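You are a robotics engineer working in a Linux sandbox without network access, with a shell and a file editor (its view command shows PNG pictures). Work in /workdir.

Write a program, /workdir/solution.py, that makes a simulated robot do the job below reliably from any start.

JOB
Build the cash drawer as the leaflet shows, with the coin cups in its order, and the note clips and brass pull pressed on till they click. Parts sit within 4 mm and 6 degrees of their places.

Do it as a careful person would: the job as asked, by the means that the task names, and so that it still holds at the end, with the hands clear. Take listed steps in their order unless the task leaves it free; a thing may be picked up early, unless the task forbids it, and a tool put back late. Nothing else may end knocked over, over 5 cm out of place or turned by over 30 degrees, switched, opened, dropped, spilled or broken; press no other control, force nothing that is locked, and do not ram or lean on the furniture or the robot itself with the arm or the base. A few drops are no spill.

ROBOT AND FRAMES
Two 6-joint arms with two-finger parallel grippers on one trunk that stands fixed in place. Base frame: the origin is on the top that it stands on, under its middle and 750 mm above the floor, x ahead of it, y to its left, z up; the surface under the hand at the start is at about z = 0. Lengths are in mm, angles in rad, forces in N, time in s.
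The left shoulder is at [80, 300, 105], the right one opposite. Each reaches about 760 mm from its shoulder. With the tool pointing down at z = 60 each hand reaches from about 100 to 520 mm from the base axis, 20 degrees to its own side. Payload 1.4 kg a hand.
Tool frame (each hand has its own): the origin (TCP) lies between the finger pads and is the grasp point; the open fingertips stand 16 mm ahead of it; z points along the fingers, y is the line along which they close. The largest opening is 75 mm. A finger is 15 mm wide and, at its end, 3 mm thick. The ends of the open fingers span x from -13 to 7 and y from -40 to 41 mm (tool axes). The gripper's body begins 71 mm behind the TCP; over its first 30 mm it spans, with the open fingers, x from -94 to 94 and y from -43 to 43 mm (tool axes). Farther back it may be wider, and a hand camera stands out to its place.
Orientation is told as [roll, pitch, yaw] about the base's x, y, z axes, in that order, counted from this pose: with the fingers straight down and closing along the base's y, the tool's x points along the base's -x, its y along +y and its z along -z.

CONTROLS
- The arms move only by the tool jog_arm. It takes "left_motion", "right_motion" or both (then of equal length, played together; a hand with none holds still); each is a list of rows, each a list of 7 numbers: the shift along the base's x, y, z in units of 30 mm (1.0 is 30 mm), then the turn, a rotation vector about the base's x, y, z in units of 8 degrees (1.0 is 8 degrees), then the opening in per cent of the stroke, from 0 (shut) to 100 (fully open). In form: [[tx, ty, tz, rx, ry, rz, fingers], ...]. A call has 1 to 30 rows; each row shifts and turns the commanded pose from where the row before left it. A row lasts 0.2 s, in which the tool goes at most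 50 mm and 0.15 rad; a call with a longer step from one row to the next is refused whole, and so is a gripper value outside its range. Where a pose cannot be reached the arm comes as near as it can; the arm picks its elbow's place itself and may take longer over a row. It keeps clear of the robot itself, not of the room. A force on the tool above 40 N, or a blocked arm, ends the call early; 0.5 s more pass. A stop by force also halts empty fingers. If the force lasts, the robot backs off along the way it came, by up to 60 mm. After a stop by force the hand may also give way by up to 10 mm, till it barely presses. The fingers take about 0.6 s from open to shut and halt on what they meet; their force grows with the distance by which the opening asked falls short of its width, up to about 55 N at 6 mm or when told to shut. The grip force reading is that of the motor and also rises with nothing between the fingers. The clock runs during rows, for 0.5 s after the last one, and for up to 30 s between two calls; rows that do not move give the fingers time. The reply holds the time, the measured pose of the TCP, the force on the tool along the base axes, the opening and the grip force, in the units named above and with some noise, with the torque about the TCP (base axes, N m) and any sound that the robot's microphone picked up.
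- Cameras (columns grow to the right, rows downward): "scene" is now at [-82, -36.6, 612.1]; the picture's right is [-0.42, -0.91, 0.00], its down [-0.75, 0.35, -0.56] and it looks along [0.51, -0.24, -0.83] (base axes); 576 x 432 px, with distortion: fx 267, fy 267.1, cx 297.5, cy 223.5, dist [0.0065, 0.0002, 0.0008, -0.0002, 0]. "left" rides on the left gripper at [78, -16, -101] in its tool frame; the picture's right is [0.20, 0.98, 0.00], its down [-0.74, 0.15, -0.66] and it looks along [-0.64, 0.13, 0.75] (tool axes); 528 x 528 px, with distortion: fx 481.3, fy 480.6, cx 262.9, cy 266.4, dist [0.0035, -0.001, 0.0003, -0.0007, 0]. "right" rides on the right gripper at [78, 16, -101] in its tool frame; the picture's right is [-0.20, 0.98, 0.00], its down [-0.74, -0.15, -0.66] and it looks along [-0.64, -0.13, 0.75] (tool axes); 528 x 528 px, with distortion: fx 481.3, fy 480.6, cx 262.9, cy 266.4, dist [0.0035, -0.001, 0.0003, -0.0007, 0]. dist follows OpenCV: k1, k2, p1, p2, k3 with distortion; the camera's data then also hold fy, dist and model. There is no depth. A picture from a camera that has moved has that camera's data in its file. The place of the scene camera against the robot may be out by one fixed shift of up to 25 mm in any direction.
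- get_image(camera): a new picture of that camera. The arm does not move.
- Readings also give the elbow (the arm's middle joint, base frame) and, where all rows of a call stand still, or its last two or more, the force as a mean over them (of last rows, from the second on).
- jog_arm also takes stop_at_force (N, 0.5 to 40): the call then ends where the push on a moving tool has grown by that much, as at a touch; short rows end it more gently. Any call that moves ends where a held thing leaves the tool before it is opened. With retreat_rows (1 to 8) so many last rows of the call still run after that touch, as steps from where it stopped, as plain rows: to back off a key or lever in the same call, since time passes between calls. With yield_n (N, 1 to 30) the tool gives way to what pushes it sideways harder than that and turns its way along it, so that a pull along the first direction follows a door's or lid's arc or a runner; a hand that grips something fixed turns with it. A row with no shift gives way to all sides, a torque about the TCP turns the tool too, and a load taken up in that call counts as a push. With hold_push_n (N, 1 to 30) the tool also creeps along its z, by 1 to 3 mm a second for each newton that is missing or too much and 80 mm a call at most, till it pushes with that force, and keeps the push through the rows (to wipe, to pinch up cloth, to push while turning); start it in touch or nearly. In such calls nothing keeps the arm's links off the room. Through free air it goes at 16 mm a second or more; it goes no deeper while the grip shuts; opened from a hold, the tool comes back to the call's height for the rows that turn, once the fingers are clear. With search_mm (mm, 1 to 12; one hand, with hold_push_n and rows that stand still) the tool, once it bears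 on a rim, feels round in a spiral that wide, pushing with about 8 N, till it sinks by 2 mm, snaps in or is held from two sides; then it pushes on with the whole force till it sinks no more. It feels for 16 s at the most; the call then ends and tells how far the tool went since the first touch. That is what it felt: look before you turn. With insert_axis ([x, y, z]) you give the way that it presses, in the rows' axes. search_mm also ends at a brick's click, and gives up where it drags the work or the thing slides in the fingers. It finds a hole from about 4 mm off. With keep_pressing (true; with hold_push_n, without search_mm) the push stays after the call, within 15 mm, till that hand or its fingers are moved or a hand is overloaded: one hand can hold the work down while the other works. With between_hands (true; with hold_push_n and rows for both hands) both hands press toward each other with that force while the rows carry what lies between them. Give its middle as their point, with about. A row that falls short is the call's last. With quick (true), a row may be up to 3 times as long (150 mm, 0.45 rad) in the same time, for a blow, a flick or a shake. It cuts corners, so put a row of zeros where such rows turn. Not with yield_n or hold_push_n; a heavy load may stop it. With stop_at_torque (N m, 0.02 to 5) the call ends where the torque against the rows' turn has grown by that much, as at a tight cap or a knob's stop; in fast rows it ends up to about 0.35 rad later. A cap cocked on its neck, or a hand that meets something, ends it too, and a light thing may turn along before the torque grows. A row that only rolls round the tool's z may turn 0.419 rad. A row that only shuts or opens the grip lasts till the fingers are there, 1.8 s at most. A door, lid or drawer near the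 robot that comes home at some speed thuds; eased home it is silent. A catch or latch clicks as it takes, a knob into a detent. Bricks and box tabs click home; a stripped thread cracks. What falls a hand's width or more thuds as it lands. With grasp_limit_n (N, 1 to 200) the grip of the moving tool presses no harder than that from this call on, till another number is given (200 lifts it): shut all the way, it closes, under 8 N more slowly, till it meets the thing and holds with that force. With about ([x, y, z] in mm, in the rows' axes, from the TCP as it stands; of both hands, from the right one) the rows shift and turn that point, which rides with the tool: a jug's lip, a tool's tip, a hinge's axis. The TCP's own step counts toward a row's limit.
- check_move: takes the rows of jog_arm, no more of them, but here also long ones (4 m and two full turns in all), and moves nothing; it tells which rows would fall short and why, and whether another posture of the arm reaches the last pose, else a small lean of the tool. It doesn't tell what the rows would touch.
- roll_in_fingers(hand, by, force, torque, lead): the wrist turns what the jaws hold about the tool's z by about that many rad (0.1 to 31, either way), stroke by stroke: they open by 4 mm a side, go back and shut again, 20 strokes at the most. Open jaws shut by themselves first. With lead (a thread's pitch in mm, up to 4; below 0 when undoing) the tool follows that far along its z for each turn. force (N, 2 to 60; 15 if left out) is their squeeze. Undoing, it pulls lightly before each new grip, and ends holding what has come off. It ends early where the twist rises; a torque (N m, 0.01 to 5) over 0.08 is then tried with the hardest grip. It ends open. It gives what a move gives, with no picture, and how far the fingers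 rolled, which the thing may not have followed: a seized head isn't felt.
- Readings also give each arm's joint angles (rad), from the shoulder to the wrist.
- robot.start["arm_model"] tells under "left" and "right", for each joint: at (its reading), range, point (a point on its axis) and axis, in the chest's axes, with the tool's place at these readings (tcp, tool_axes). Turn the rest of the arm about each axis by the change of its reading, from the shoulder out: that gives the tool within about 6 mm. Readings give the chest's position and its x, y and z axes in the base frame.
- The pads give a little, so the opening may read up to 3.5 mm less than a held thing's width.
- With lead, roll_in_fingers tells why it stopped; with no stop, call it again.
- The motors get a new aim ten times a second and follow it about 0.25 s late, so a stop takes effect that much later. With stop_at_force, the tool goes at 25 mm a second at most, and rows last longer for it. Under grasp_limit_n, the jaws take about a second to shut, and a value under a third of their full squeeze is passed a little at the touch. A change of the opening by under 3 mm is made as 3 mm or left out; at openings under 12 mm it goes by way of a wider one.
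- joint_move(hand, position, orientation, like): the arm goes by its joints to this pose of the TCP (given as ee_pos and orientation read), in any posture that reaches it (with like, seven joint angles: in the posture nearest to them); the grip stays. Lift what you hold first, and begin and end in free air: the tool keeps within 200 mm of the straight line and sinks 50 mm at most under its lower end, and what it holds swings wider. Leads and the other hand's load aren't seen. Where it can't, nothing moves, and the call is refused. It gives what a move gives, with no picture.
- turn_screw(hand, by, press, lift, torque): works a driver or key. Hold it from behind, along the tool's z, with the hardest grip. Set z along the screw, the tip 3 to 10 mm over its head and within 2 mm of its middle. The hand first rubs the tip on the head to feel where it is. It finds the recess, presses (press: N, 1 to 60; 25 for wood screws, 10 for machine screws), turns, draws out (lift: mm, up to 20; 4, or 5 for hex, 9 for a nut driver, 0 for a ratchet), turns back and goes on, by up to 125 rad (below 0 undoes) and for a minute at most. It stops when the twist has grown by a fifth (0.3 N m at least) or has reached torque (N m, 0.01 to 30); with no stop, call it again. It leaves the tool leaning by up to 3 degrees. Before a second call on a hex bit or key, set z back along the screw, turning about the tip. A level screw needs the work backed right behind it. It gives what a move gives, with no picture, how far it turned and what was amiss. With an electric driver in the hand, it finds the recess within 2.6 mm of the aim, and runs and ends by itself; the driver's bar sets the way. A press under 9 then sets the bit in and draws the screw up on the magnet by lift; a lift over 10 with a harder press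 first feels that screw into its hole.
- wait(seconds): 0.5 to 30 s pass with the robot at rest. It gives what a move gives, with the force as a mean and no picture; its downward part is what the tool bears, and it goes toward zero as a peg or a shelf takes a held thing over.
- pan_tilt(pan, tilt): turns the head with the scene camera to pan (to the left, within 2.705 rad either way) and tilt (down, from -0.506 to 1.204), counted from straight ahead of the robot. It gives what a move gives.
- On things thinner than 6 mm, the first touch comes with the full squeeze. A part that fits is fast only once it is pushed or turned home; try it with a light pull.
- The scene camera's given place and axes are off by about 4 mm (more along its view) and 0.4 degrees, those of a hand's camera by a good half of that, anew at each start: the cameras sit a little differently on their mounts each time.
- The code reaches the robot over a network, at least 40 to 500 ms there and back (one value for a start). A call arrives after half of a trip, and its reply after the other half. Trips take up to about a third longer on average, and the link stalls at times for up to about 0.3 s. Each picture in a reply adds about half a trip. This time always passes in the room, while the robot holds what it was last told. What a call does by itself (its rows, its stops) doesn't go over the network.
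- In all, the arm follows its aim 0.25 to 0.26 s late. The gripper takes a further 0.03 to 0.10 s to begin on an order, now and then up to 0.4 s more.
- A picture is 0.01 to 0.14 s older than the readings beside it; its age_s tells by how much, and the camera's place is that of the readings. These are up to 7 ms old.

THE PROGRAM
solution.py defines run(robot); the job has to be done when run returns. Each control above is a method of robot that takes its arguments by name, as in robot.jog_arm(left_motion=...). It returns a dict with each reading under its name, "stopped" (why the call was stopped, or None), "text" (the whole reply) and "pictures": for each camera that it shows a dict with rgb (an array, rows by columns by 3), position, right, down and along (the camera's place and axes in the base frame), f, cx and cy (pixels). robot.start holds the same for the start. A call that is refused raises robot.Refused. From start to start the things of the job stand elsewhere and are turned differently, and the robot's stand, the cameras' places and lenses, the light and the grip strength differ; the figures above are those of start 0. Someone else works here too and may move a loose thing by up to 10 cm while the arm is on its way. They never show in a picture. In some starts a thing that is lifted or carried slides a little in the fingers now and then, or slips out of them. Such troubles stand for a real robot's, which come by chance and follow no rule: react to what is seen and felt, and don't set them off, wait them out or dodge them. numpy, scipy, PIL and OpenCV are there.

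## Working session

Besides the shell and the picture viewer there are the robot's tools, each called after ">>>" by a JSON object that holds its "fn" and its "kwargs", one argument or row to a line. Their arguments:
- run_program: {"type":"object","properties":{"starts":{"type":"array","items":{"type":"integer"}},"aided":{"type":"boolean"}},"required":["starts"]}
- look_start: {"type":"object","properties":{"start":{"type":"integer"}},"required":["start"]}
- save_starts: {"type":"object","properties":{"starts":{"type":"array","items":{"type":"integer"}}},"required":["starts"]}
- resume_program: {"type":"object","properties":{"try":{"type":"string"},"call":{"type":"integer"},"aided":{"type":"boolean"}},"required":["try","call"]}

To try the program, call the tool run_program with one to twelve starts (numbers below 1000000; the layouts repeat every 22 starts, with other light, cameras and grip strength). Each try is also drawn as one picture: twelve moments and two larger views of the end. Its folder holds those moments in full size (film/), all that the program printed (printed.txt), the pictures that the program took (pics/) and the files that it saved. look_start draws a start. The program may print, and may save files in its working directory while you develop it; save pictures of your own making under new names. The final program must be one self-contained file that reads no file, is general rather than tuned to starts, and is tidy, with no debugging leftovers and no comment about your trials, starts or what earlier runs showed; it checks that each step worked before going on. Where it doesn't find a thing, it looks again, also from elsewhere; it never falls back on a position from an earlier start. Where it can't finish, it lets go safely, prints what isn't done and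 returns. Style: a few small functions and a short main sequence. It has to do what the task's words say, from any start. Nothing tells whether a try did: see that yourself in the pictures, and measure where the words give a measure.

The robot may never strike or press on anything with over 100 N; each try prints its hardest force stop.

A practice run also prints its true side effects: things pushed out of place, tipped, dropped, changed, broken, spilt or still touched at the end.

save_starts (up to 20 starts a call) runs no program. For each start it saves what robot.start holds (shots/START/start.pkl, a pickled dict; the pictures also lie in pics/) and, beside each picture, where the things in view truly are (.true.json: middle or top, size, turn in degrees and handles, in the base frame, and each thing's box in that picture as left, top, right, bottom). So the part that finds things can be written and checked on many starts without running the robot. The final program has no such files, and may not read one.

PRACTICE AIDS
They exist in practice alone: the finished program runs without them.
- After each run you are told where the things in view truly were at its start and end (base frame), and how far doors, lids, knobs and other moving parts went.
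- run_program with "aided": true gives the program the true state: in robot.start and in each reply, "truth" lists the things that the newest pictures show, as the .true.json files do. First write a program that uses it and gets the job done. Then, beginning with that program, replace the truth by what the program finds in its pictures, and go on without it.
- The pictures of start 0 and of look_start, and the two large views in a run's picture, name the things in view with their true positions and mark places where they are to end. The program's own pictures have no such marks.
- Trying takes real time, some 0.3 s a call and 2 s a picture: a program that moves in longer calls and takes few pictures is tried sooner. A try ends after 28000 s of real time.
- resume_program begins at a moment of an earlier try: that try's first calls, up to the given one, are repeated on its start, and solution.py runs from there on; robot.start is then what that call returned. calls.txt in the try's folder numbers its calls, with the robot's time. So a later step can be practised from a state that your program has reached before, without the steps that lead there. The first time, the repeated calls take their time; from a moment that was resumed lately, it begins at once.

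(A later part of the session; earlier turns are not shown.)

```bash
cd /workdir; cat src/c_arm.py src/d_vision.py
```

```text
# ---------------------------------------------------------------- the filter

class Filter:
    """Kalman filter over small corrections to all poses and calibrations."""

    SIZE = 192

    def __init__(self):
        self.x, self.cov, self.used = np.zeros(self.SIZE), np.zeros((self.SIZE, self.SIZE)), 0

    def add(self, sigma):
        slots = slice(self.used, self.used + len(sigma))
        self.used = slots.stop
        self.reset(slots, np.diag(np.square(sigma)))
        return slots

    def reset(self, slots, cov):
        self.x[slots] = self.cov[slots] = self.cov[:, slots] = 0
        self.cov[slots, slots] = cov

    def observe(self, slope, error, sigma):
        """Takes in that a quantity, which depends on the state by `slope`, is `error` more than was thought."""
        link = self.cov @ slope
        gain = link / (slope @ link + sigma ** 2)
        self.x, self.cov = self.x + gain * error, self.cov - np.outer(gain, link)

    def fade(self, slots, keep, sigma):
        """Lets a passing error forget its past."""
        self.x[slots] *= keep
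        self.cov[slots] *= keep
        self.cov[:, slots] *= keep
        self.cov[slots, slots] += np.eye(slots.stop - slots.start) * sigma ** 2 * (1 - keep ** 2)


def spread(sigma, about=np.eye(4)):
    """Covariance of a pose from doubts (mm, degrees) along the axes of a frame that rides on it."""
    A = adjoint(about) * np.r_[sigma[:3], np.radians(sigma[3:])]
    return A @ A.T


class Node:
    """An estimated pose, in the world or on a parent."""

    def __init__(self, kalman):
        self.kalman, self.slots = kalman, kalman.add(np.zeros(6))
        self.base, self.parent = np.eye(4), None

    def put(self, local, cov, parent=None):
        self.base, self.parent = local, parent
        self.kalman.reset(self.slots, cov)
        return self

    def doubt(self, cov):
        self.kalman.cov[self.slots, self.slots] += cov

    @property
    def local(self):
        return self.base @ from_twist(self.kalman.x[self.slots])

    @property
    def pose(self):
        return self.parent.pose @ self.local if self.parent else self.local

    def jacobian(self):
        J = adjoint(inv(self.local)) @ self.parent.jacobian() if self.parent else np.zeros((6, Filter.SIZE))
        J[:, self.slots] += np.eye(6)
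        return J


# ---------------------------------------------------------------- the arms

JOINTS = [0, 1, 3, 4, 5, 6]
STIFFNESS = np.array([80, 80, 80, 10, 10, 10]) * 1000.0
PLAY = 0.0025
ORIGIN = SimpleNamespace(pose=np.eye(4))


def picture_pose(picture):
    u, _, v = np.linalg.svd(np.array([picture[key] for key in ('right', 'down', 'along')], float).T)
    T = pose(*picture['position'])
    T[:3, :3] = u @ v
    return T


class Arm:
    """Kinematics, calibration and motion of one arm. `q` is read, `command` is what was asked."""

    def __init__(self, robot, side, kalman):
        self.robot, self.side, self.kalman = robot, side, kalman
        model, chest = robot.start['arm_model'][side], np.array(robot.start['chest position'])
        self.home, self.limits, axes, points = (np.array(model[key])[JOINTS] for key in ('at', 'range', 'axis', 'point'))
        self.limits += np.outer([0.012] * 5 + [0.035], [1, -1])  # the robot shifts an aim that is at a joint's end
        self.limits[2, 0] = 0.45  # a straighter elbow loses control of the reach
        self.axes, self.points = axes / norm(axes)[:, None], points + chest
        self.column = Shape([rod(self.points[0] * [1, 1, 0], self.points[0] * [1, 1, 0] + [0, 0, 415], 55)])
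        self.screws = np.zeros((6, 4, 4))
        for screw, axis, point in zip(self.screws, self.axes, self.points):
            screw[:3] = np.c_[skew(axis), np.cross(point, axis)]
        self.tool = pose(*(model['tcp'] + chest))
        self.tool[:3, :3] = Rotation.from_matrix(np.transpose(model['tool_axes'])).as_matrix()
        self.usual = np.array([0, 0.3, 1.5, 1.25, 1.57, 0])
        self.shift, self.offset, self.scale, self.play = (kalman.add(np.zeros(n)) for n in (3, 6, 6, 6))
        self.forget()
        self.lags, self.sense = np.array([[0] * 6, [4, 14, 11, 11, 11, 10], [-5, -20, -16, -11, -11, -11]]) / 1000, np.zeros(6, int)
        self.q, self.load, self.grasp, self.other, self.clicked = self.home, None, None, None, False
        self.read(robot.start)
        self.command, self.grip, self.squeeze = self.q, min(100, self.width / 0.75), 200
        self.mount = inv(self.forward(self.q, raw=True)) @ picture_pose(robot.start['pictures'][side])
        self.camera = Node(kalman).put(self.mount, spread([1.5, 1.5, 2, 0.25, 0.25, 0.25]), self)

    def forget(self):
        """Starts the calibration afresh: the joints may be out by degrees, yet the tool by millimetres only."""
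        link = np.eye(21)
        link[:3, 3:9] = -self.rates(self.usual, raw=True)[1][:3]
        link *= [7, 7, 6, 0.02, 0.02, 0.03, 0.06, 0.05, 0.05, 0.004, 0.012, 0.008, 0.008, 0.004, 0.004] + [PLAY] * 6
        self.kalman.reset(slice(self.shift.start, self.play.stop), link @ link.T)

    def chain(self, q, raw=False):
        """Tool poses, joint axes and points on them; with the calibration unless raw."""
        x = self.kalman.x * (not raw)
        turn = q + x[self.offset] + x[self.play] + x[self.scale] * (q - self.usual) - self.home
        T, axes, points = pose(*x[self.shift]), [], []
        for j, screw in enumerate(self.screws):
            angle = turn[..., j, None, None]
            T = T @ (np.eye(4) + np.sin(angle) * screw + (1 - np.cos(angle)) * (screw @ screw))
            axes.append(T[..., :3, :3] @ self.axes[j])
            points.append(T[..., :3, :3] @ self.points[j] + T[..., :3, 3])
        return T @ self.tool, np.stack(axes, -2), np.stack(points, -2)

    def forward(self, q, raw=False):
        return self.chain(q, raw)[0]

    def rates(self, q, raw=False):
        """Tool poses, and the tool's speed and spin for each joint."""
        T, axes, points = self.chain(q, raw)
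        return T, np.concatenate([np.cross(axes, T[..., None, :3, 3] - points), axes], -1).swapaxes(-1, -2)

    @property
    def pose(self):
        return self.forward(self.q)

    def jacobian(self):
        T, rates = self.rates(self.q)
        J = np.zeros((6, Filter.SIZE))
        J[:3, self.shift] = np.eye(3)
        J[:, self.offset] = J[:, self.play] = rates
        J[:, self.scale] = rates * (self.q - self.usual)
        return np.kron(np.eye(2), T[:3, :3].T) @ J

    def first_guess(self, T):
        q = np.broadcast_to(self.usual, T.shape[:-2] + (6,)).copy()
        wrist = T[..., :3, 3] - 165 * T[..., :3, 2] - self.points[0]
        q[..., 0] = np.arctan2(wrist[..., 1], wrist[..., 0]) * self.axes[0, 2]
        R = inv(self.forward(q)) @ T
        twist = np.arctan2(R[..., 1, 0] - R[..., 0, 1], R[..., 0, 0] + R[..., 1, 1])
        q[..., 5] = twist * (self.axes[5] @ self.tool[:3, 2])
        return q

    def solve(self, T, q=None, margin=0.025, lever=200, raw=False):
        """Joint angles nearest to tool poses, and the miss in mm; a radian counts as `lever` mm."""
        q = self.first_guess(T) if q is None else np.broadcast_to(q, T.shape[:-2] + (6,))
        low, high = self.limits[:, 0] + margin, self.limits[:, 1] - margin
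        for _ in range(16):
            now, J = self.rates(q, raw)
            turn = np.cross(now[..., :3, :3], T[..., :3, :3], axis=-2).sum(-1) / 2
            error = np.concatenate([T[..., :3, 3] - now[..., :3, 3], turn * lever], -1)[..., None]
            J[..., 3:, :] *= lever
            free = np.ones(q.shape, bool)
            for _ in range(2):
                A = (J * free[..., None, :]).swapaxes(-1, -2)
                step = np.linalg.solve(A @ A.swapaxes(-1, -2) + np.eye(6) * lever ** 2 / 400, A @ error)[..., 0]
                free &= ~((q >= high) & (step > 0) | (q <= low) & (step < 0))
            q = np.clip(q + step / np.maximum(1, np.abs(step).max(-1, keepdims=True) / 0.45), low, high)
            if np.abs(step).max() < 1e-4:
                break
        miss = self.forward(q, raw) - T
        return q, np.sqrt((miss[..., :3, 3] ** 2).sum(-1) + (miss[..., :3, :3] ** 2).sum((-1, -2)) * lever ** 2 / 2)

    def read(self, reply):
        told = pose(*reply[self.side + '_ee_pos'], *np.degrees(reply[self.side + '_orientation'])) @ TOOL_DOWN
        q = self.solve(told, np.array(reply[self.side + '_joint angles'])[JOINTS], margin=-0.2, raw=True)[0]
        self.kalman.fade(self.play, np.exp(-np.abs(q - self.q).sum() / 1.2), PLAY)
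        self.q, self.width = q, reply[self.side + '_grip_width']
        self.force = np.array(reply[self.side + '_wrist_force'])

    def send(self, commands, **options):
        """Plays joint commands as rows, rounded as the robot rounds them, and listens for what clicks home or pops out."""
        for first in range(0, len(commands), 30):
            batch = np.clip(commands[first:first + 30], *self.limits.T)
            T = self.forward(np.vstack([self.command, batch]), raw=True)
            turns = Rotation.from_matrix(T[1:, :3, :3] @ T[:-1, :3, :3].swapaxes(1, 2)).as_rotvec(degrees=True)
            shifts, turns = np.diff(T[:, :3, 3].round(1), axis=0), np.diff(turns.cumsum(0).round(2), axis=0, prepend=0)
            rows = np.c_[shifts / 30, turns / 8, np.full(len(batch), self.grip)]
            try:
                reply = self.robot.jog_arm(**{self.side + '_motion': rows.tolist()}, **options)
            except self.robot.Refused as refusal:
                raise Trouble(f'a move was refused: {refusal}') from refusal
            self.read(reply)
            self.other.read(reply)
            self.command = self.q + self.lag(self.sense) if 'out of reach' in reply['text'] else batch[-1]
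            for sound in re.findall('click|snap|pop', reply['text']):
                self.clicked = sound != 'pop'
            if reply['stopped']:
                self.command = self.q
                raise Stopped(f'the {self.side} arm was stopped: {reply["stopped"]}')
            if self.load and not self.grips():
                raise Trouble('it slipped out of the fingers')

    def anchor(self, q):
        """Goes by the joints to angles close by, after which the robot's aim is known exactly."""
        T = self.forward(q, raw=True)
        turn = Rotation.from_matrix((T @ inv(TOOL_DOWN))[:3, :3]).as_euler('xyz')
        with suppress(self.robot.Refused):
            self.read(self.robot.joint_move(hand=self.side, position=T[:3, 3].tolist(), orientation=turn.tolist(),
                                            like=np.insert(q, 2, 0).tolist()))
            self.command = q

    def grips(self):
        """Whether the opening is that of the last grasp."""
        return max(1, self.grasp.width - 4) < self.width < self.grasp.width + 2

    def follow(self, way, speed=40, force=np.zeros(3), still=1, free=False):
        """Moves through joint angles, at most `speed` mm a row, leading each joint by its lag.

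        A move that is `free` of all touch has to arrive, and teaches the lags.
        """
        way = np.vstack([self.q, way])
        way = way[np.r_[True, norm(np.diff(way, axis=0))[:-1] > 0.002, True]]
        way = np.delete(way, -2, 0) if len(way) > 2 and norm(way[-1] - way[-2]) < 0.002 else way
        T = self.forward(way)
        steps = np.diff(way, axis=0)
        rows = np.maximum(norm(np.diff(T[:, :3, 3], axis=0)) / speed, norm(steps) / min(0.1, speed / 300))
        clock = np.r_[0, np.cumsum(rows + 1e-9)]
        count = int(clock[-1]) + 2
        share = np.arange(1, count + 1) / count
        ease = min(1.0, 2.5 / count) / (2 * np.pi)
        times = (share - ease * np.sin(2 * np.pi * share)) * clock[-1]
        path = np.array([np.interp(times, clock, angles) for angles in way.T]).T
        commands, force = [], force + [0, 0, self.load.kind.weight if self.load else 0]
        for q, step in zip(path, steps[np.clip(np.searchsorted(clock, times) - 1, 0, len(steps) - 1)]):
            self.sense = np.sign(step).astype(int) * (np.ptp(way, axis=0) > 0.002)
            commands.append(q + self.lag(self.sense) + self.rates(q)[1][:3].T @ force / STIFFNESS)
        self.send(self.evened(commands + commands[-1:] * still))
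        if free:
            miss = way[-1] - self.q
            if np.abs(miss).max() > 0.08:
                raise Trouble(f'the {self.side} arm was held back')
            self.lags[self.sense, range(6)] += 0.2 * np.clip(miss, -0.012, 0.012) * (steps[-3:].sum(0) * self.sense > 0.005)

    def push(self, force=0):
        """Bears down with a force from where the tool is; with none, it eases off."""
        self.follow([self.q], force=np.array([0, 0, -force]), still=2)

    def lag(self, sense):
        """How far each joint trails its command when it turns this way."""
        return self.lags[sense, range(6)]

    def evened(self, commands):
        """Halves steps that are too long for a row."""
        path = np.vstack([self.command, commands])
        while True:
            T = self.forward(path, raw=True)
            shifts, turns = norm(np.diff(T[:, :3, 3], axis=0)), np.linalg.norm(np.diff(T[:, :3, :3], axis=0), axis=(1, 2)) / np.sqrt(2)
            k = np.nonzero((shifts > 48) | (turns > 0.14) | (norm(np.diff(path, axis=0)) > 0.3))[0]
            if not len(k):
                return path[1:]
            path = np.insert(path, k + 1, (path[k] + path[k + 1]) / 2, axis=0)

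    def line(self, T, speed=20, **options):
        """Moves the tool straight to a pose, or as near as the joints allow."""
        start = self.pose
        shift, turn = T[:3, 3] - start[:3, 3], to_twist(inv(start) @ T)[3:]
        share = np.linspace(0, 1, int(max(norm(shift) / 12, norm(turn) / 0.1)) + 2)[1:, None]
        poses = start @ from_twist(share * np.r_[0, 0, 0, turn])
        poses[:, :3, 3] += share * shift
        self.follow(self.solve(poses, self.q, margin=0.012, lever=100)[0], speed, **options)

    def settle(self, T, within=1.5, tries=3):
        """Nudges the joints till the tool reads as at the pose."""
        goal = self.solve(T, self.q, margin=0.012, lever=100)[0]
        for _ in range(tries):
            error = np.clip(goal - self.q, -0.04, 0.04)
            if norm(self.rates(self.q)[1] @ error * [1, 1, 0.6, 100, 100, 100]) < within:
                return
            sense = np.sign(error).astype(int) * (np.abs(error) > 0.002)
            lead = np.where(sense == self.sense, np.clip(self.command - self.q, -0.04, 0.04), self.lag(sense))
            command = np.where(sense, self.q + 0.8 * error + lead, self.command)
            self.sense = np.where(sense, sense, self.sense)
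            self.send(self.evened([(self.command + command) / 2, command]))

    def open(self, width, squeeze=200):
        """Sets the opening in mm and the limit of the grip's force, and waits for the fingers."""
        options = {} if squeeze == self.squeeze else {'grasp_limit_n': squeeze}
        self.grip, self.squeeze = float(np.clip(width / 0.75, 0, 100)), squeeze
< truncated lines 297-306 >
...) * 30 / norm(b - a), b + (b - a) * 30 / norm(b - a), 45) for a, b in zip(joints, joints[1:])]
        foot = rod(self.points[0] * [1, 1, 0], self.points[0] + [0, 0, 80], 55)
        return [(ORIGIN, Shape(rods + [foot])), (self, HAND), (self, finger_shape(round(self.width), 1.5))]


# ---------------------------------------------------------------- pictures

DIRECTIONS = 12
LOG_COLOUR = np.array([[0.33, 0.33, 0.33], [1, 0, -1], [0.7, -1.4, 0.7]], np.float32)


class Outline(SimpleNamespace):
    """Pieces of visible edges: points and runs in the camera's frame, pixels, normals, weights."""


class View:
    """An undistorted picture. `scene` lists what is in it, as (node, shape) pairs."""

    def __init__(self, picture, camera, scene):
        self.camera, self.scene, self.maps = camera, scene, {}
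        self.focal = np.array([picture['f'], picture.get('fy', picture['f'])])
        self.centre = np.array([picture['cx'], picture['cy']])
        self.size = np.array(picture['rgb'].shape[1::-1])
        K = np.c_[np.r_[np.diag(self.focal), [[0, 0]]], np.r_[self.centre, 1]]
        grid = cv2.initUndistortRectifyMap(K, np.array(picture.get('dist', np.zeros(5))), None, K, self.size, cv2.CV_32FC1)
        self.rgb = cv2.remap(picture['rgb'], *grid, cv2.INTER_CUBIC, borderMode=cv2.BORDER_REPLICATE)
        self.colour = np.log(self.rgb.astype(np.float32) + 20) @ LOG_COLOUR.T
        self.open = np.ones(self.size[::-1], np.uint8)

    def pixels(self, points):
        return points[..., :2] / np.maximum(points[..., 2:], 5) * self.focal + self.centre

    def project(self, points):
        return self.pixels(apply(inv(self.camera.pose), points))

    def rays(self, pixels):
        return np.c_[(pixels - self.centre) / self.focal, np.ones(len(pixels))]

    def on_level(self, pixels, z):
        """Where the rays of pixels meet a height."""
        T = self.camera.pose
        rays = self.rays(pixels) @ T[:3, :3].T
        return T[:3, 3] + rays * (z - T[2, 3]) / np.minimum(rays[:, 2:], -1e-3)

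    def lookup(self, image, pixels):
        """Values of an image at pixels, zero outside it."""
        u, v = np.moveaxis(np.rint(pixels).astype(int), -1, 0)
        inside = (u >= 0) & (v >= 0) & (u < self.size[0]) & (v < self.size[1])
        return image[v * inside, u * inside] * inside

    def paint(self, image, shape, T, value):
        for corners in shape.solids:
            points = apply(inv(self.camera.pose) @ T, corners)
            ahead, behind = points[points[:, 2] > 20][:, None], points[points[:, 2] <= 20]
            cuts = ahead + (behind - ahead) * (ahead[..., 2:] - 20) / (ahead[..., 2:] - behind[:, 2:])
            if len(ahead):
                pixels = self.pixels(np.r_[ahead[:, 0], cuts.reshape(-1, 3)])
                cv2.fillConvexPoly(image, cv2.convexHull(np.rint(pixels).astype(np.int32)), value)
        return image

    def cast(self, placed, pixels):
        """Depth, normal and index of the nearest of (shape, pose) pairs under each pixel."""
        rays = self.rays(pixels)
        depth, normal, index = np.full(len(rays), 1e5), np.zeros((len(rays), 3)), np.full(len(rays), -1)
        for k, (shape, T) in enumerate(placed):
            for corners, planes in zip(shape.solids, shape.planes):
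                points = apply(T, corners)
                if points[:, 2].max() < 5:
                    continue
                drawn = self.pixels(points)
                near = np.nonzero(((pixels >= drawn.min(0)) & (pixels <= drawn.max(0))).all(1) | (points[:, 2].min() < 5))[0]
                if not len(near):
                    continue
                normals = planes[:, :3] @ T[:3, :3].T
                slope = rays[near] @ normals.T + 1e-12
                meet = (normals @ T[:3, 3] - planes[:, 3]) / slope
                entries = np.where(slope < 0, meet, -1e9)
                entry = entries.max(1)
                hit = (entry > 0) & (entry < np.where(slope < 0, 1e9, meet).min(1)) & (entry < depth[near])
                depth[near[hit]], normal[near[hit]], index[near[hit]] = entry[hit], normals[entries.argmax(1)[hit]], k
        return depth, normal, index

    def outline(self, bodies, piece=10, beyond=0):
        """The edges of bodies that should show; `beyond` widens the picture and sees through the robot."""
        to_camera = inv(self.camera.pose)
        scene = [(body, body.shape) for body in bodies]
        scene += [(node, shape) for node, shape in self.scene
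                  if node not in bodies and (node.known if isinstance(node, Body) else not beyond)]
        placed = [(shape, to_camera @ node.pose) for node, shape in scene]
        columns = []
        for k, (shape, T) in enumerate(placed[:len(bodies)]):
            points, runs, edge = shape.edge_pieces(piece * np.median(norm(apply(T, shape.corners))) / self.focal[0])
            columns.append((points, apply(T, points), runs @ T[:3, :3].T, edge, np.full(len(edge), k), edge >= shape.solid_edges))
        local, points, runs, edge, body, drawn = (np.concatenate(column) for column in zip(*columns))
        pixels = self.pixels(points)
        along = self.pixels(points + runs) - pixels
        keep = (points[:, 2] > 20) & (norm(along) > 0.8)
        keep &= ((pixels > 2 - beyond) & (pixels < self.size - 3 + beyond)).all(1) if beyond else self.lookup(self.open, pixels) > 0
        keep = np.nonzero(keep)[0]
        across = along[keep, ::-1] * [1, -1] / norm(along[keep])[:, None]
        probes = (pixels[keep] + np.array([0, -0.7, 0.7, -3, 3])[:, None, None] * across).reshape(-1, 2)
        depth, normal, index = self.cast(placed, probes)
        hits, normal = (self.rays(probes) * depth[:, None]).reshape(5, -1, 3), normal.reshape(5, -1, 3)
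        index = index.reshape(5, -1)

        def differ(a, b):
            bent = ((normal[a] * normal[b]).sum(1) < 0.85) | (np.abs(((hits[a] - hits[b]) * normal[a]).sum(1)) > 1.2)
            return (index[a] != index[b]) | (index[a] >= 0) & bent
        shows = (hits[0, :, 2] > points[keep, 2] - 0.5) & (differ(1, 2) | drawn[keep]) & (index[1:3] == body[keep]).any(0)
        shows = np.nonzero(shows)[0]
        shows = shows[np.unique(np.c_[pixels[keep] / 2, np.abs(across[:, 0]) * 3][shows].round(), axis=0, return_index=True)[1]]
        weight = np.minimum(1, norm(along[keep]) * 2 / piece) * np.where(differ(1, 3) | differ(2, 4), 0.3, 1)
        keep = keep[shows]
        return Outline(local=local[keep], points=points[keep], runs=runs[keep], pixels=pixels[keep], along=along[keep],
                       across=across[shows], weight=weight[shows], edge=edge[keep], body=body[keep])

    def edges_near(self, outline, reach):
        """Offsets and strengths of the four clearest picture edges across each piece."""
        steps = np.arange(-reach - 1.5, reach + 1.51, 0.5)
        grid = (outline.pixels[:, None, None] + steps[:, None, None] * outline.across[:, None, None]
                + np.linspace(-0.8, 0.8, 5)[:, None] * outline.along[:, None, None]).astype(np.float32)
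        flat = grid.reshape(len(grid), -1, 2)
        colour = cv2.remap(self.colour, flat, None, cv2.INTER_LINEAR).reshape(*grid.shape[:3], 3).mean(2)
        usable = cv2.remap(self.open, flat, None, cv2.INTER_NEAREST).reshape(grid.shape[:3]).min(2)
        change = norm(colour[:, 4:] - colour[:, :-4]) * usable[:, 2:-2]
        a, b, c = change[:, :-2], change[:, 1:-1], change[:, 2:]
        strength = np.where((b > a) & (b >= c) & (a > 0) & (c > 0), b, 0)
        offset = steps[3:-3] + 0.25 * (a - c) / np.minimum(a - 2 * b + c, -1e-9) * (strength > 0)
        best = np.argsort(-strength, axis=1)[:, :4]
        return np.take_along_axis(offset, best, 1), np.take_along_axis(strength, best, 1)

    def edge_maps(self, blur):
        """Edge strength by direction, spread over `blur` pixels and near zero on average."""
        if None not in self.maps:
            smooth = cv2.GaussianBlur(self.colour, (0, 0), 0.8)
            dx, dy = cv2.Sobel(smooth, -1, 1, 0, ksize=1), cv2.Sobel(smooth, -1, 0, 1, ksize=1)
            y, x = np.mgrid[-5:6, -5:6]
            maps = []
            for angle in np.arange(DIRECTIONS) * np.pi / DIRECTIONS:
                c, s = float(np.cos(angle)), float(np.sin(angle))
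                kernel = np.exp(-((x * c + y * s) / 0.6) ** 2 / 2 - ((y * c - x * s) / 3) ** 2 / 2)
                maps.append(cv2.transform(cv2.filter2D(dx * c + dy * s, -1, kernel / kernel.sum()) ** 2, np.ones((1, 3))))
            maps = np.array(maps)
            self.maps[None] = maps / (maps + 0.005) * (maps / (maps.max(0) + 1e-9)) ** 3 * self.open
        if blur not in self.maps:
            usable, window, maps = self.open.astype(np.float32), (20 + 6 * blur,) * 2, []
            for strength in self.maps[None]:
                strength = cv2.GaussianBlur(cv2.dilate(strength, np.ones((blur // 2 * 2 + 1,) * 2)), (0, 0), blur * 0.6)
                maps.append((strength - 0.7 * cv2.blur(strength * usable, window) / (cv2.blur(usable, window) + 1e-3)) * usable)
            self.maps[blur] = np.pad(maps, ((0, 0), (1, 1), (1, 1)))
        return self.maps[blur]

    def edge_score(self, outline, moves, blur):
        """How well an outline lies on picture edges after each of some moves in the camera's frame."""
        maps, count, scores = self.edge_maps(blur), len(outline.points), []
        ends = np.r_[outline.points, outline.points + outline.runs]
        ends = np.c_[ends, np.ones(2 * count)].T.astype(np.float32)
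        lens = np.c_[np.r_[np.diag(self.focal), [[0, 0]]], np.r_[self.centre, 1], np.zeros(3)]
        for first in range(0, len(moves), 400):
            u, v, depth = ((lens @ moves[first:first + 400]).astype(np.float32) @ ends).swapaxes(0, 1)
            u, v = u / np.maximum(depth, 5), v / np.maximum(depth, 5)
            angle = np.arctan2(u[:, count:] - u[:, :count], v[:, :count] - v[:, count:])
            rows = np.clip(v[:, :count] + 1.5, 0, self.size[1] + 1).astype(int)
            columns = np.clip(u[:, :count] + 1.5, 0, self.size[0] + 1).astype(int)
            scores.append(maps[np.rint(angle * (DIRECTIONS / np.pi)).astype(int) % DIRECTIONS, rows, columns] @ outline.weight)
        return np.concatenate(scores)

    def relative(self, body):
        """A body's pose in the camera's frame, and how its twist there depends on the filter's state."""
        T = inv(self.camera.pose) @ body.pose
        return T, adjoint(T) @ body.jacobian() - self.camera.jacobian()

    def slopes(self, outline):
        """Pixels across each piece for each part of a twist in the camera's frame."""
        scaled = outline.across * self.focal / outline.points[:, 2:]
        slope = np.c_[scaled, -(scaled * outline.points[:, :2]).sum(1) / outline.points[:, 2]]
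        return np.c_[slope, np.cross(outline.points, slope)]


def anneal(score, size, blurs, first=3000, keep=40, children=25):
    """Maximises score(samples of a unit normal, blur), from coarse to fine."""
    random = np.random.default_rng(0)
    samples, step = np.r_[np.zeros((1, size)), random.normal(size=(first, size))], 0.35
    for blur in blurs:
        best = samples[np.argsort(-score(samples, blur))[:keep]]
        jumps = random.normal(size=(keep, children, size)) * random.uniform(0.2, 1.3, (keep, children, 1)) * step
        samples, step = np.r_[best, (best[:, None] + jumps).reshape(-1, size)], step * 0.72
    return samples[score(samples, blurs[-1]).argmax()]


def coarse_state(view, bodies):
    """The filter state that best lays the bodies, taken as one, on the picture's edges."""
    kalman = view.camera.kalman
    outline = view.outline(bodies, piece=14, beyond=40)
    if len(outline.points) < 6:
        return kalman.x
    T, J = view.relative(bodies[np.bincount(outline.body, outline.weight).argmax()])
    cov, slopes = J @ kalman.cov @ J.T, view.slopes(outline)
    doubt = np.sqrt(np.percentile(((slopes @ cov) * slopes).sum(1), 75))
    if doubt < 2:
        return kalman.x
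    pivot = pose(*outline.points.mean(0))
    J = adjoint(inv(pivot)) @ J
    root = np.linalg.cholesky(J @ kalman.cov @ J.T + np.eye(6) * 1e-10)

    def score(samples, blur):
        moves = pivot @ from_twist(samples @ root.T) @ inv(pivot)
        return view.edge_score(outline, moves, blur) - 0.25 * (samples ** 2).sum(1)
    best = anneal(score, 6, [blur for blur in (10, 10, 6, 6, 4, 4, 2, 2, 1, 1) if blur < doubt], int(min(4000, doubt * 200)))
    return kalman.x + kalman.cov @ J.T @ np.linalg.solve(root.T, best)


def fit(view, bodies, least=0.4, roughness=0.2):
    """Corrects the filter by the edges of bodies. Returns each body's share of edges found and edges due.

    The correction is kept only if the share of all is at least `least`.
    """
    kalman = view.camera.kalman
    prior, support = kalman.x, {body: (0, 0) for body in bodies}
    kalman.x = coarse_state(view, bodies)
    for reach, gate in (6, 2.5), (4, 1.4), (3, 0.8):
        outline = view.outline(bodies)
        if outline.weight.sum() < 3:
            kalman.x = prior
            return support
        offsets, strengths = view.edges_near(outline, reach)
        strengths = strengths ** 2 / (strengths ** 2 + 0.06 ** 2) * np.sqrt(strengths / (strengths.max(1, keepdims=True) + 1e-9))
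        shown, member = np.unique(outline.body, return_inverse=True)
        J = np.vstack([view.relative(bodies[k])[1] for k in shown])
        H = (np.eye(len(shown))[member][:, :, None] * view.slopes(outline)[:, None]).reshape(len(member), -1)
        _, edge, count = np.unique(outline.edge * 100 + member, return_inverse=True, return_counts=True)
        variance = gate ** 2 + np.minimum(count[edge], 8) * (roughness * view.focal[0] / outline.points[:, 2]) ** 2
        cov, start, step = J @ kalman.cov @ J.T, J @ (kalman.x - prior), np.zeros(len(J))
        for width in np.linspace(1.5, 1, 6) * gate:
            odds = strengths * np.exp(-0.5 * ((offsets - (H @ step)[:, None]) / width) ** 2)
            found = odds.sum(1) / (odds.sum(1) + 0.15)
            weighted = H.T * found * outline.weight / variance
            gain = np.linalg.inv(np.eye(len(J)) + weighted @ H @ cov)
            pull = gain @ weighted @ ((odds * offsets).sum(1) / (odds.sum(1) + 1e-9) + H @ start)
            step = cov @ pull - start
        kalman.x = prior + kalman.cov @ J.T @ pull
    for k, body in enumerate(bodies):
        weight = outline.weight * (outline.body == k)
        support[body] = (weight @ found / max(weight.sum(), 1e-9), weight.sum())
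    if overall(support)[0] < least:
        kalman.x = prior
    else:
        link = kalman.cov @ J.T
        shrink = link @ gain @ weighted @ H @ link.T
        kalman.cov = kalman.cov - (shrink + shrink.T) / 2
    return support


def overall(support):
    """The share of edges found and the edges due, over all bodies of a fit."""
    shares, weights = np.transpose(list(support.values()))
    return shares @ weights / max(weights.sum(), 1e-9), weights.sum()
```

```bash
cd /workdir; tail -n 16 src/c_arm.py; cat src/e_world.py
```

```text
    def open(self, width, squeeze=200):
        """Sets the opening in mm and the limit of the grip's force, and waits for the fingers."""
        options = {} if squeeze == self.squeeze else {'grasp_limit_n': squeeze}
        self.grip, self.squeeze = float(np.clip(width / 0.75, 0, 100)), squeeze
        self.send([self.command] * 3, **options)

    def links(self, q):
        """Shoulder, elbow, the forearm's end and the wrist."""
        return self.chain(q)[2][..., 1:5, :]

    def solids(self):
        """The arm as it stands, as (node, shape) pairs."""
        joints = self.links(self.q)
        rods = [rod(a - (b - a) * 30 / norm(b - a), b + (b - a) * 30 / norm(b - a), 45) for a, b in zip(joints, joints[1:])]
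        foot = rod(self.points[0] * [1, 1, 0], self.points[0] + [0, 0, 80], 55)
        return [(ORIGIN, Shape(rods + [foot])), (self, HAND), (self, finger_shape(round(self.width), 1.5))]


# ---------------------------------------------------------------- the workplace

CUP_COLOURS = 'red', 'green', 'blue', 'yellow', 'black', 'white'
CUP_ROW = 113.5, 70.5, 21.5, -21.5, -70.5, -113.5
PARKED = np.array([-1.75, 0.0, 1.55, 1.1, 1.57])


def self_gap(gap):
    """What a gap between a hand and the robot's body is worth: the robot may refuse the last 17 mm."""
    return np.maximum(gap - 17, gap / 4)


class Body(Node):
    """A thing on the table. `known`: it has a place; `sure`: that place can guide a camera."""

    def __init__(self, kalman, name, kind, colour, goal):
        super().__init__(kalman)
        self.name, self.kind, self.shape, self.colour, self.goal = name, kind, kind.shape, colour, goal
        self.known = self.sure = self.clicked = self.fitted = False
        self.failed, self.patience = [], 26

    @property
    def middle(self):
        return apply(self.pose, [self.shape.middle])[0]

    def lay(self, T, sigma, parent=None):
        """Puts the body at a pose in the world, with doubts along the world's axes."""
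        upright = inv(T) @ pose(*apply(T, [self.shape.middle])[0])
        self.known, self.sure = True, False
        return self.put(inv(parent.pose) @ T if parent else T, spread(sigma, upright), parent)


class World:
    """The robot, the things and what is known of them."""

    def __init__(self, robot):
        self.robot, self.kalman, self.random = robot, Filter(), np.random.default_rng(0)
        self.arms = left, right = [Arm(robot, side, self.kalman) for side in ('left', 'right')]
        left.other, right.other = right, left
        mast = Node(self.kalman).put(np.eye(4), spread([12, 12, 12, 0, 0, 0]))
        self.head = Node(self.kalman).put(np.eye(4), spread([3, 3, 5, 0.3, 0.3, 0.3]), mast)
        self.bodies, self.planned, self.overview, self.table_colours = [], [], None, {}
        self.jig, self.case, self.leaflet = self.add('jig', JIG), self.add('case', CASE), self.add('leaflet', LEAFLET)
        self.rack, self.holder = self.add('rack', RACK), self.add('clip holder', HOLDER)
        self.boards = [self.add('back board', BACK, goal=pose(93, 0, 34)), self.add('cross rail', RAIL, goal=pose(-42.5, 0, 25)),
                       *(self.add('divider', DIVIDER, goal=pose(-6.5, y, 31)) for y in (46, -46)),
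                       self.add('oak front', FRONT, goal=pose(-112.7, 0, 41))]
        self.cups = [self.add(f'{name} cup', CUP, name, pose(-74.5, y, 8)) for name, y in zip(CUP_COLOURS, CUP_ROW)]
        self.clips = [self.add('note clip', CLIP, 'black', pose(93, y, 60)) for y in (0, 92, -92)]
        self.pull = self.add('brass pull', PULL, 'brass', pose(-112.7, 0, 71))
        self.parts = self.boards + self.cups + self.clips + [self.pull]

    def add(self, name, kind, colour='wood', goal=None):
        self.bodies.append(Body(self.kalman, name, kind, colour, goal))
        return self.bodies[-1]

    def things(self, *but):
        """All that stands in the room besides the arms, as (node, shape) pairs."""
        around = [(self.jig, BENCHES)] * self.jig.known + self.planned
        return [(body, body.shape) for body in self.bodies if body.known and body not in but] + around + [(ORIGIN, STAND)]

    # ---- seeing

    def snap(self, arm=None):
        """A picture from a hand or from the head, with the robot masked out."""
        name = arm.side if arm else 'scene'
        picture = self.robot.get_image(camera=name)['pictures'][name]
        if arm:
            robot = [(arm, finger_shape(round(arm.width), 1.5))] + arm.other.solids()
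        else:
            self.head.base = picture_pose(picture)
            robot = self.arms[0].solids() + self.arms[1].solids()
        robot.append((ORIGIN, STAND))
        view = View(picture, arm.camera if arm else self.head, [(body, body.shape) for body in self.bodies] + robot)
        for node, shape in robot:
            view.paint(view.open, shape, node.pose, 0)
        view.open = cv2.erode(view.open, np.ones((7, 7)), borderValue=0)
        for holder in self.arms:
            if holder.load:
                load = view.paint(np.zeros_like(view.open), holder.load.shape, holder.load.pose, 1)
                view.open[4:-4, 4:-4] |= cv2.dilate(load, np.ones((15, 15)))[4:-4, 4:-4]
        return view

    def orient(self, view, *but):
        """Corrects the camera by the things whose places are sure; true if the picture bore that out."""
        marks = [body for body in self.bodies if body.sure and body not in but and not isinstance(body.parent, Arm)]
        share, weight = overall(fit(view, marks))
        return weight > 20 and share >= 0.4

    # ---- keeping clear

    def room(self, arm, q, opening=None, but=()):
        """The least gap between the room and the arm with its load, for each set of joint angles.

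        If the other arm is among the things left out, it is taken to be parked.
        """
        groups = [finger_shape(round(min(75, arm.width if opening is None else opening))).skin(7), HAND.skin(16)]
        if arm.load and arm.load not in but:
            groups.append(apply(arm.load.local, arm.load.shape.skin(9)))
        points = apply(arm.forward(q), np.vstack(groups))
        shoulder, elbow, *_ = joints = arm.links(q).swapaxes(0, 1)
        upper = (elbow - shoulder)[:, None]
        along = np.clip(((points - shoulder[:, None]) * upper).sum(-1) / (upper ** 2).sum(-1), -0.4, 1)
        gaps = np.minimum(points[..., 2], self_gap(norm(points - shoulder[:, None] - along[..., None] * upper) - 52)).min(1)
        bones = np.concatenate([np.linspace(a, b, 6, axis=1) for a, b in zip(joints[1:], joints[2:])], axis=1)
        for node, shape in self.things(arm.load, *but) + ([(ORIGIN, arm.other.column)] if arm.other in but else arm.other.solids()):
            T = inv(node.pose)
            near = norm(points.mean(1) - apply(node.pose, [shape.middle])) < shape.radius + 330
            if node is ORIGIN:
                gaps[near] = np.minimum(gaps[near], self_gap(shape.gap(points[near], 47.0).min(1)))
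            else:
                gaps[near] = np.minimum(gaps[near], shape.gap(apply(T, points[near])).min(1))
            gaps = np.minimum(gaps, shape.gap(apply(T, bones), 75.0).min(1) - 45)
        return gaps

    def is_clear(self, arm, way):
        """Whether a way keeps its distance from everything, as far as its ends allow."""
        counts = np.ceil(norm(np.diff(way, axis=0)) / 0.06).astype(int)
        path = np.vstack([way[:1]] + [np.linspace(a, b, n + 1)[1:] for a, b, n in zip(way, way[1:], counts)])
        gone = np.r_[0, np.cumsum(norm(np.diff(path, axis=0)))]
        ends = self.room(arm, path[[0, -1]])
        due = np.minimum(ends - 2, ends * 0.6 - 1)[:, None] + np.maximum(0, np.array([gone, gone[-1] - gone]) - 0.5) * 25
        due = np.minimum(18, due.min(0))
        return all((self.room(arm, path[k::3]) >= due[k::3]).all() for k in range(min(3, len(path))))

    def ways(self, arm, goal):
        """Ways to joint angles that pass over all loose things, from the straightest to ever wider ones."""
        ends = np.array([arm.q, goal])
        tools = arm.forward(ends)
        lowest = apply(tools, np.r_[[[0, 0, 16]], apply(arm.load.local, arm.load.shape.corners) if arm.load else np.zeros((0, 3))])
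        least = tools[:, 2, 3] + np.maximum(0, 76 - lowest[..., 2].min(1)) * (norm(tools[0, :2, 3] - tools[1, :2, 3]) > 25)
        raised = np.tile(tools, (6, 1, 1, 1))
        raised[..., 2, 3] = np.maximum(least, least.max() + np.array([[-1000], [0], [25], [55], [90], [130]]))
        raised = arm.solve(raised, ends, lever=30)[0]
        for up, over in raised if arm.load in self.boards else []:
            arc = np.linspace(up, over, 7)
            line = arm.forward(arc)
            line[:, :3, 3] = np.linspace(line[0, :3, 3], line[-1, :3, 3], len(line))
            yield np.vstack([arm.q, arm.solve(line, arc, lever=30)[0], goal])
        for up, over in raised:
            yield np.array([arm.q, up, over, goal])
        for k in range(150):
            up, over = raised[self.random.integers(len(raised))]
            via = (up + over) / 2 + self.random.normal(size=6) * [0.5, 0.7, 0.7, 0.7, 0.3, 0.8] * (0.3 + k / 100)
            yield np.array([arm.q, up, np.clip(via, *(arm.limits + [0.05, -0.05]).T), over, goal])

    def travel(self, arm, goal, alone=True):
        """Moves an arm to joint angles without touching anything, after the other arm has made way."""
        if alone and not arm.other.load:
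            self.park(arm.other)
        for way in self.ways(arm, goal):
            if self.is_clear(arm, way):
                return arm.follow(way[1:], 36 if arm.load else 44, free=True)
        raise Trouble(f'no free way for the {arm.side} arm')

    def is_parked(self, arm):
        return norm(arm.q[:3] - PARKED[:3]) < 0.2

    def park(self, *arms):
        for arm in arms or self.arms:
            if not self.is_parked(arm):
                q = np.r_[PARKED, np.clip(arm.q[5], -1.5, 1.5)]
                self.travel(arm, q, alone=False)
                arm.anchor(q)

    def look_from_above(self, pan=0.0):
        """Takes the arms out of the way and a picture with the head."""
        self.park()
        self.robot.pan_tilt(pan=pan, tilt=0.95)
        self.overview = self.snap()
        if self.jig.sure:
            self.orient(self.overview)
        return self.overview

    def viewpoints(self, arm, point, distance, but, room):
        """Joint angles from which a hand's camera sees a point, and what it costs to go there."""
        sight = np.array([78 - 0.48 * distance, 0, 0.88 * distance - 101])
        tools = np.array([pose(*point, yaw=yaw) @ pose(roll=roll, pitch=pitch) @ TOOL_DOWN @ pose(*-sight)
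                          for yaw in range(0, 360, 20) for pitch in (-30, -15, 0, 15) for roll in (-20, 0, 20)])
        q, miss = arm.solve(tools)
        q, tools = q[miss < 6], tools[miss < 6]
        if not len(q):
            return q, np.zeros(0)
        lines = np.linspace(apply(tools, [arm.mount[:3, 3]])[:, 0], point, 20, axis=1)[:, :-1]
        seen = np.min([shape.gap(apply(inv(node.pose), lines)).min(1) for node, shape in self.things(*but)], 0)
        good = (self.room(arm, q, 75, but=[arm.other]) > room) & (tools[:, 2, 3] > 92)
        return q[good], (norm((q - arm.q) * [1, 1, 1, 1, 1, 0.5]) + np.maximum(0, 15 - seen) / 6)[good]

    def look(self, arms, point, distance=210, but=(), avoid=(), room=18):
        """Takes a picture of a point with the hand that comes to it best, away from viewpoints to avoid."""
        options = []
        for arm in arms:
            for factor in 1, 1.25, 1.6:
                q, cost = self.viewpoints(arm, point, distance * factor, but, room)
                eyes = apply(arm.forward(q), [arm.mount[:3, 3]])[:, 0]
                cost += sum(np.maximum(0, 6 - norm(eyes - eye) / 25) for eye in avoid) + 4 * (factor - 1)
                options += [(c, arm, angles) for c, angles in zip(cost + self.is_parked(arm), q)]
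        if not options:
            raise Trouble('no hand can see the place')
        _, arm, q = min(options, key=lambda option: option[0])
        self.travel(arm, q)
        if arm.grip < 100:
            arm.open(75)
        return self.snap(arm)
```

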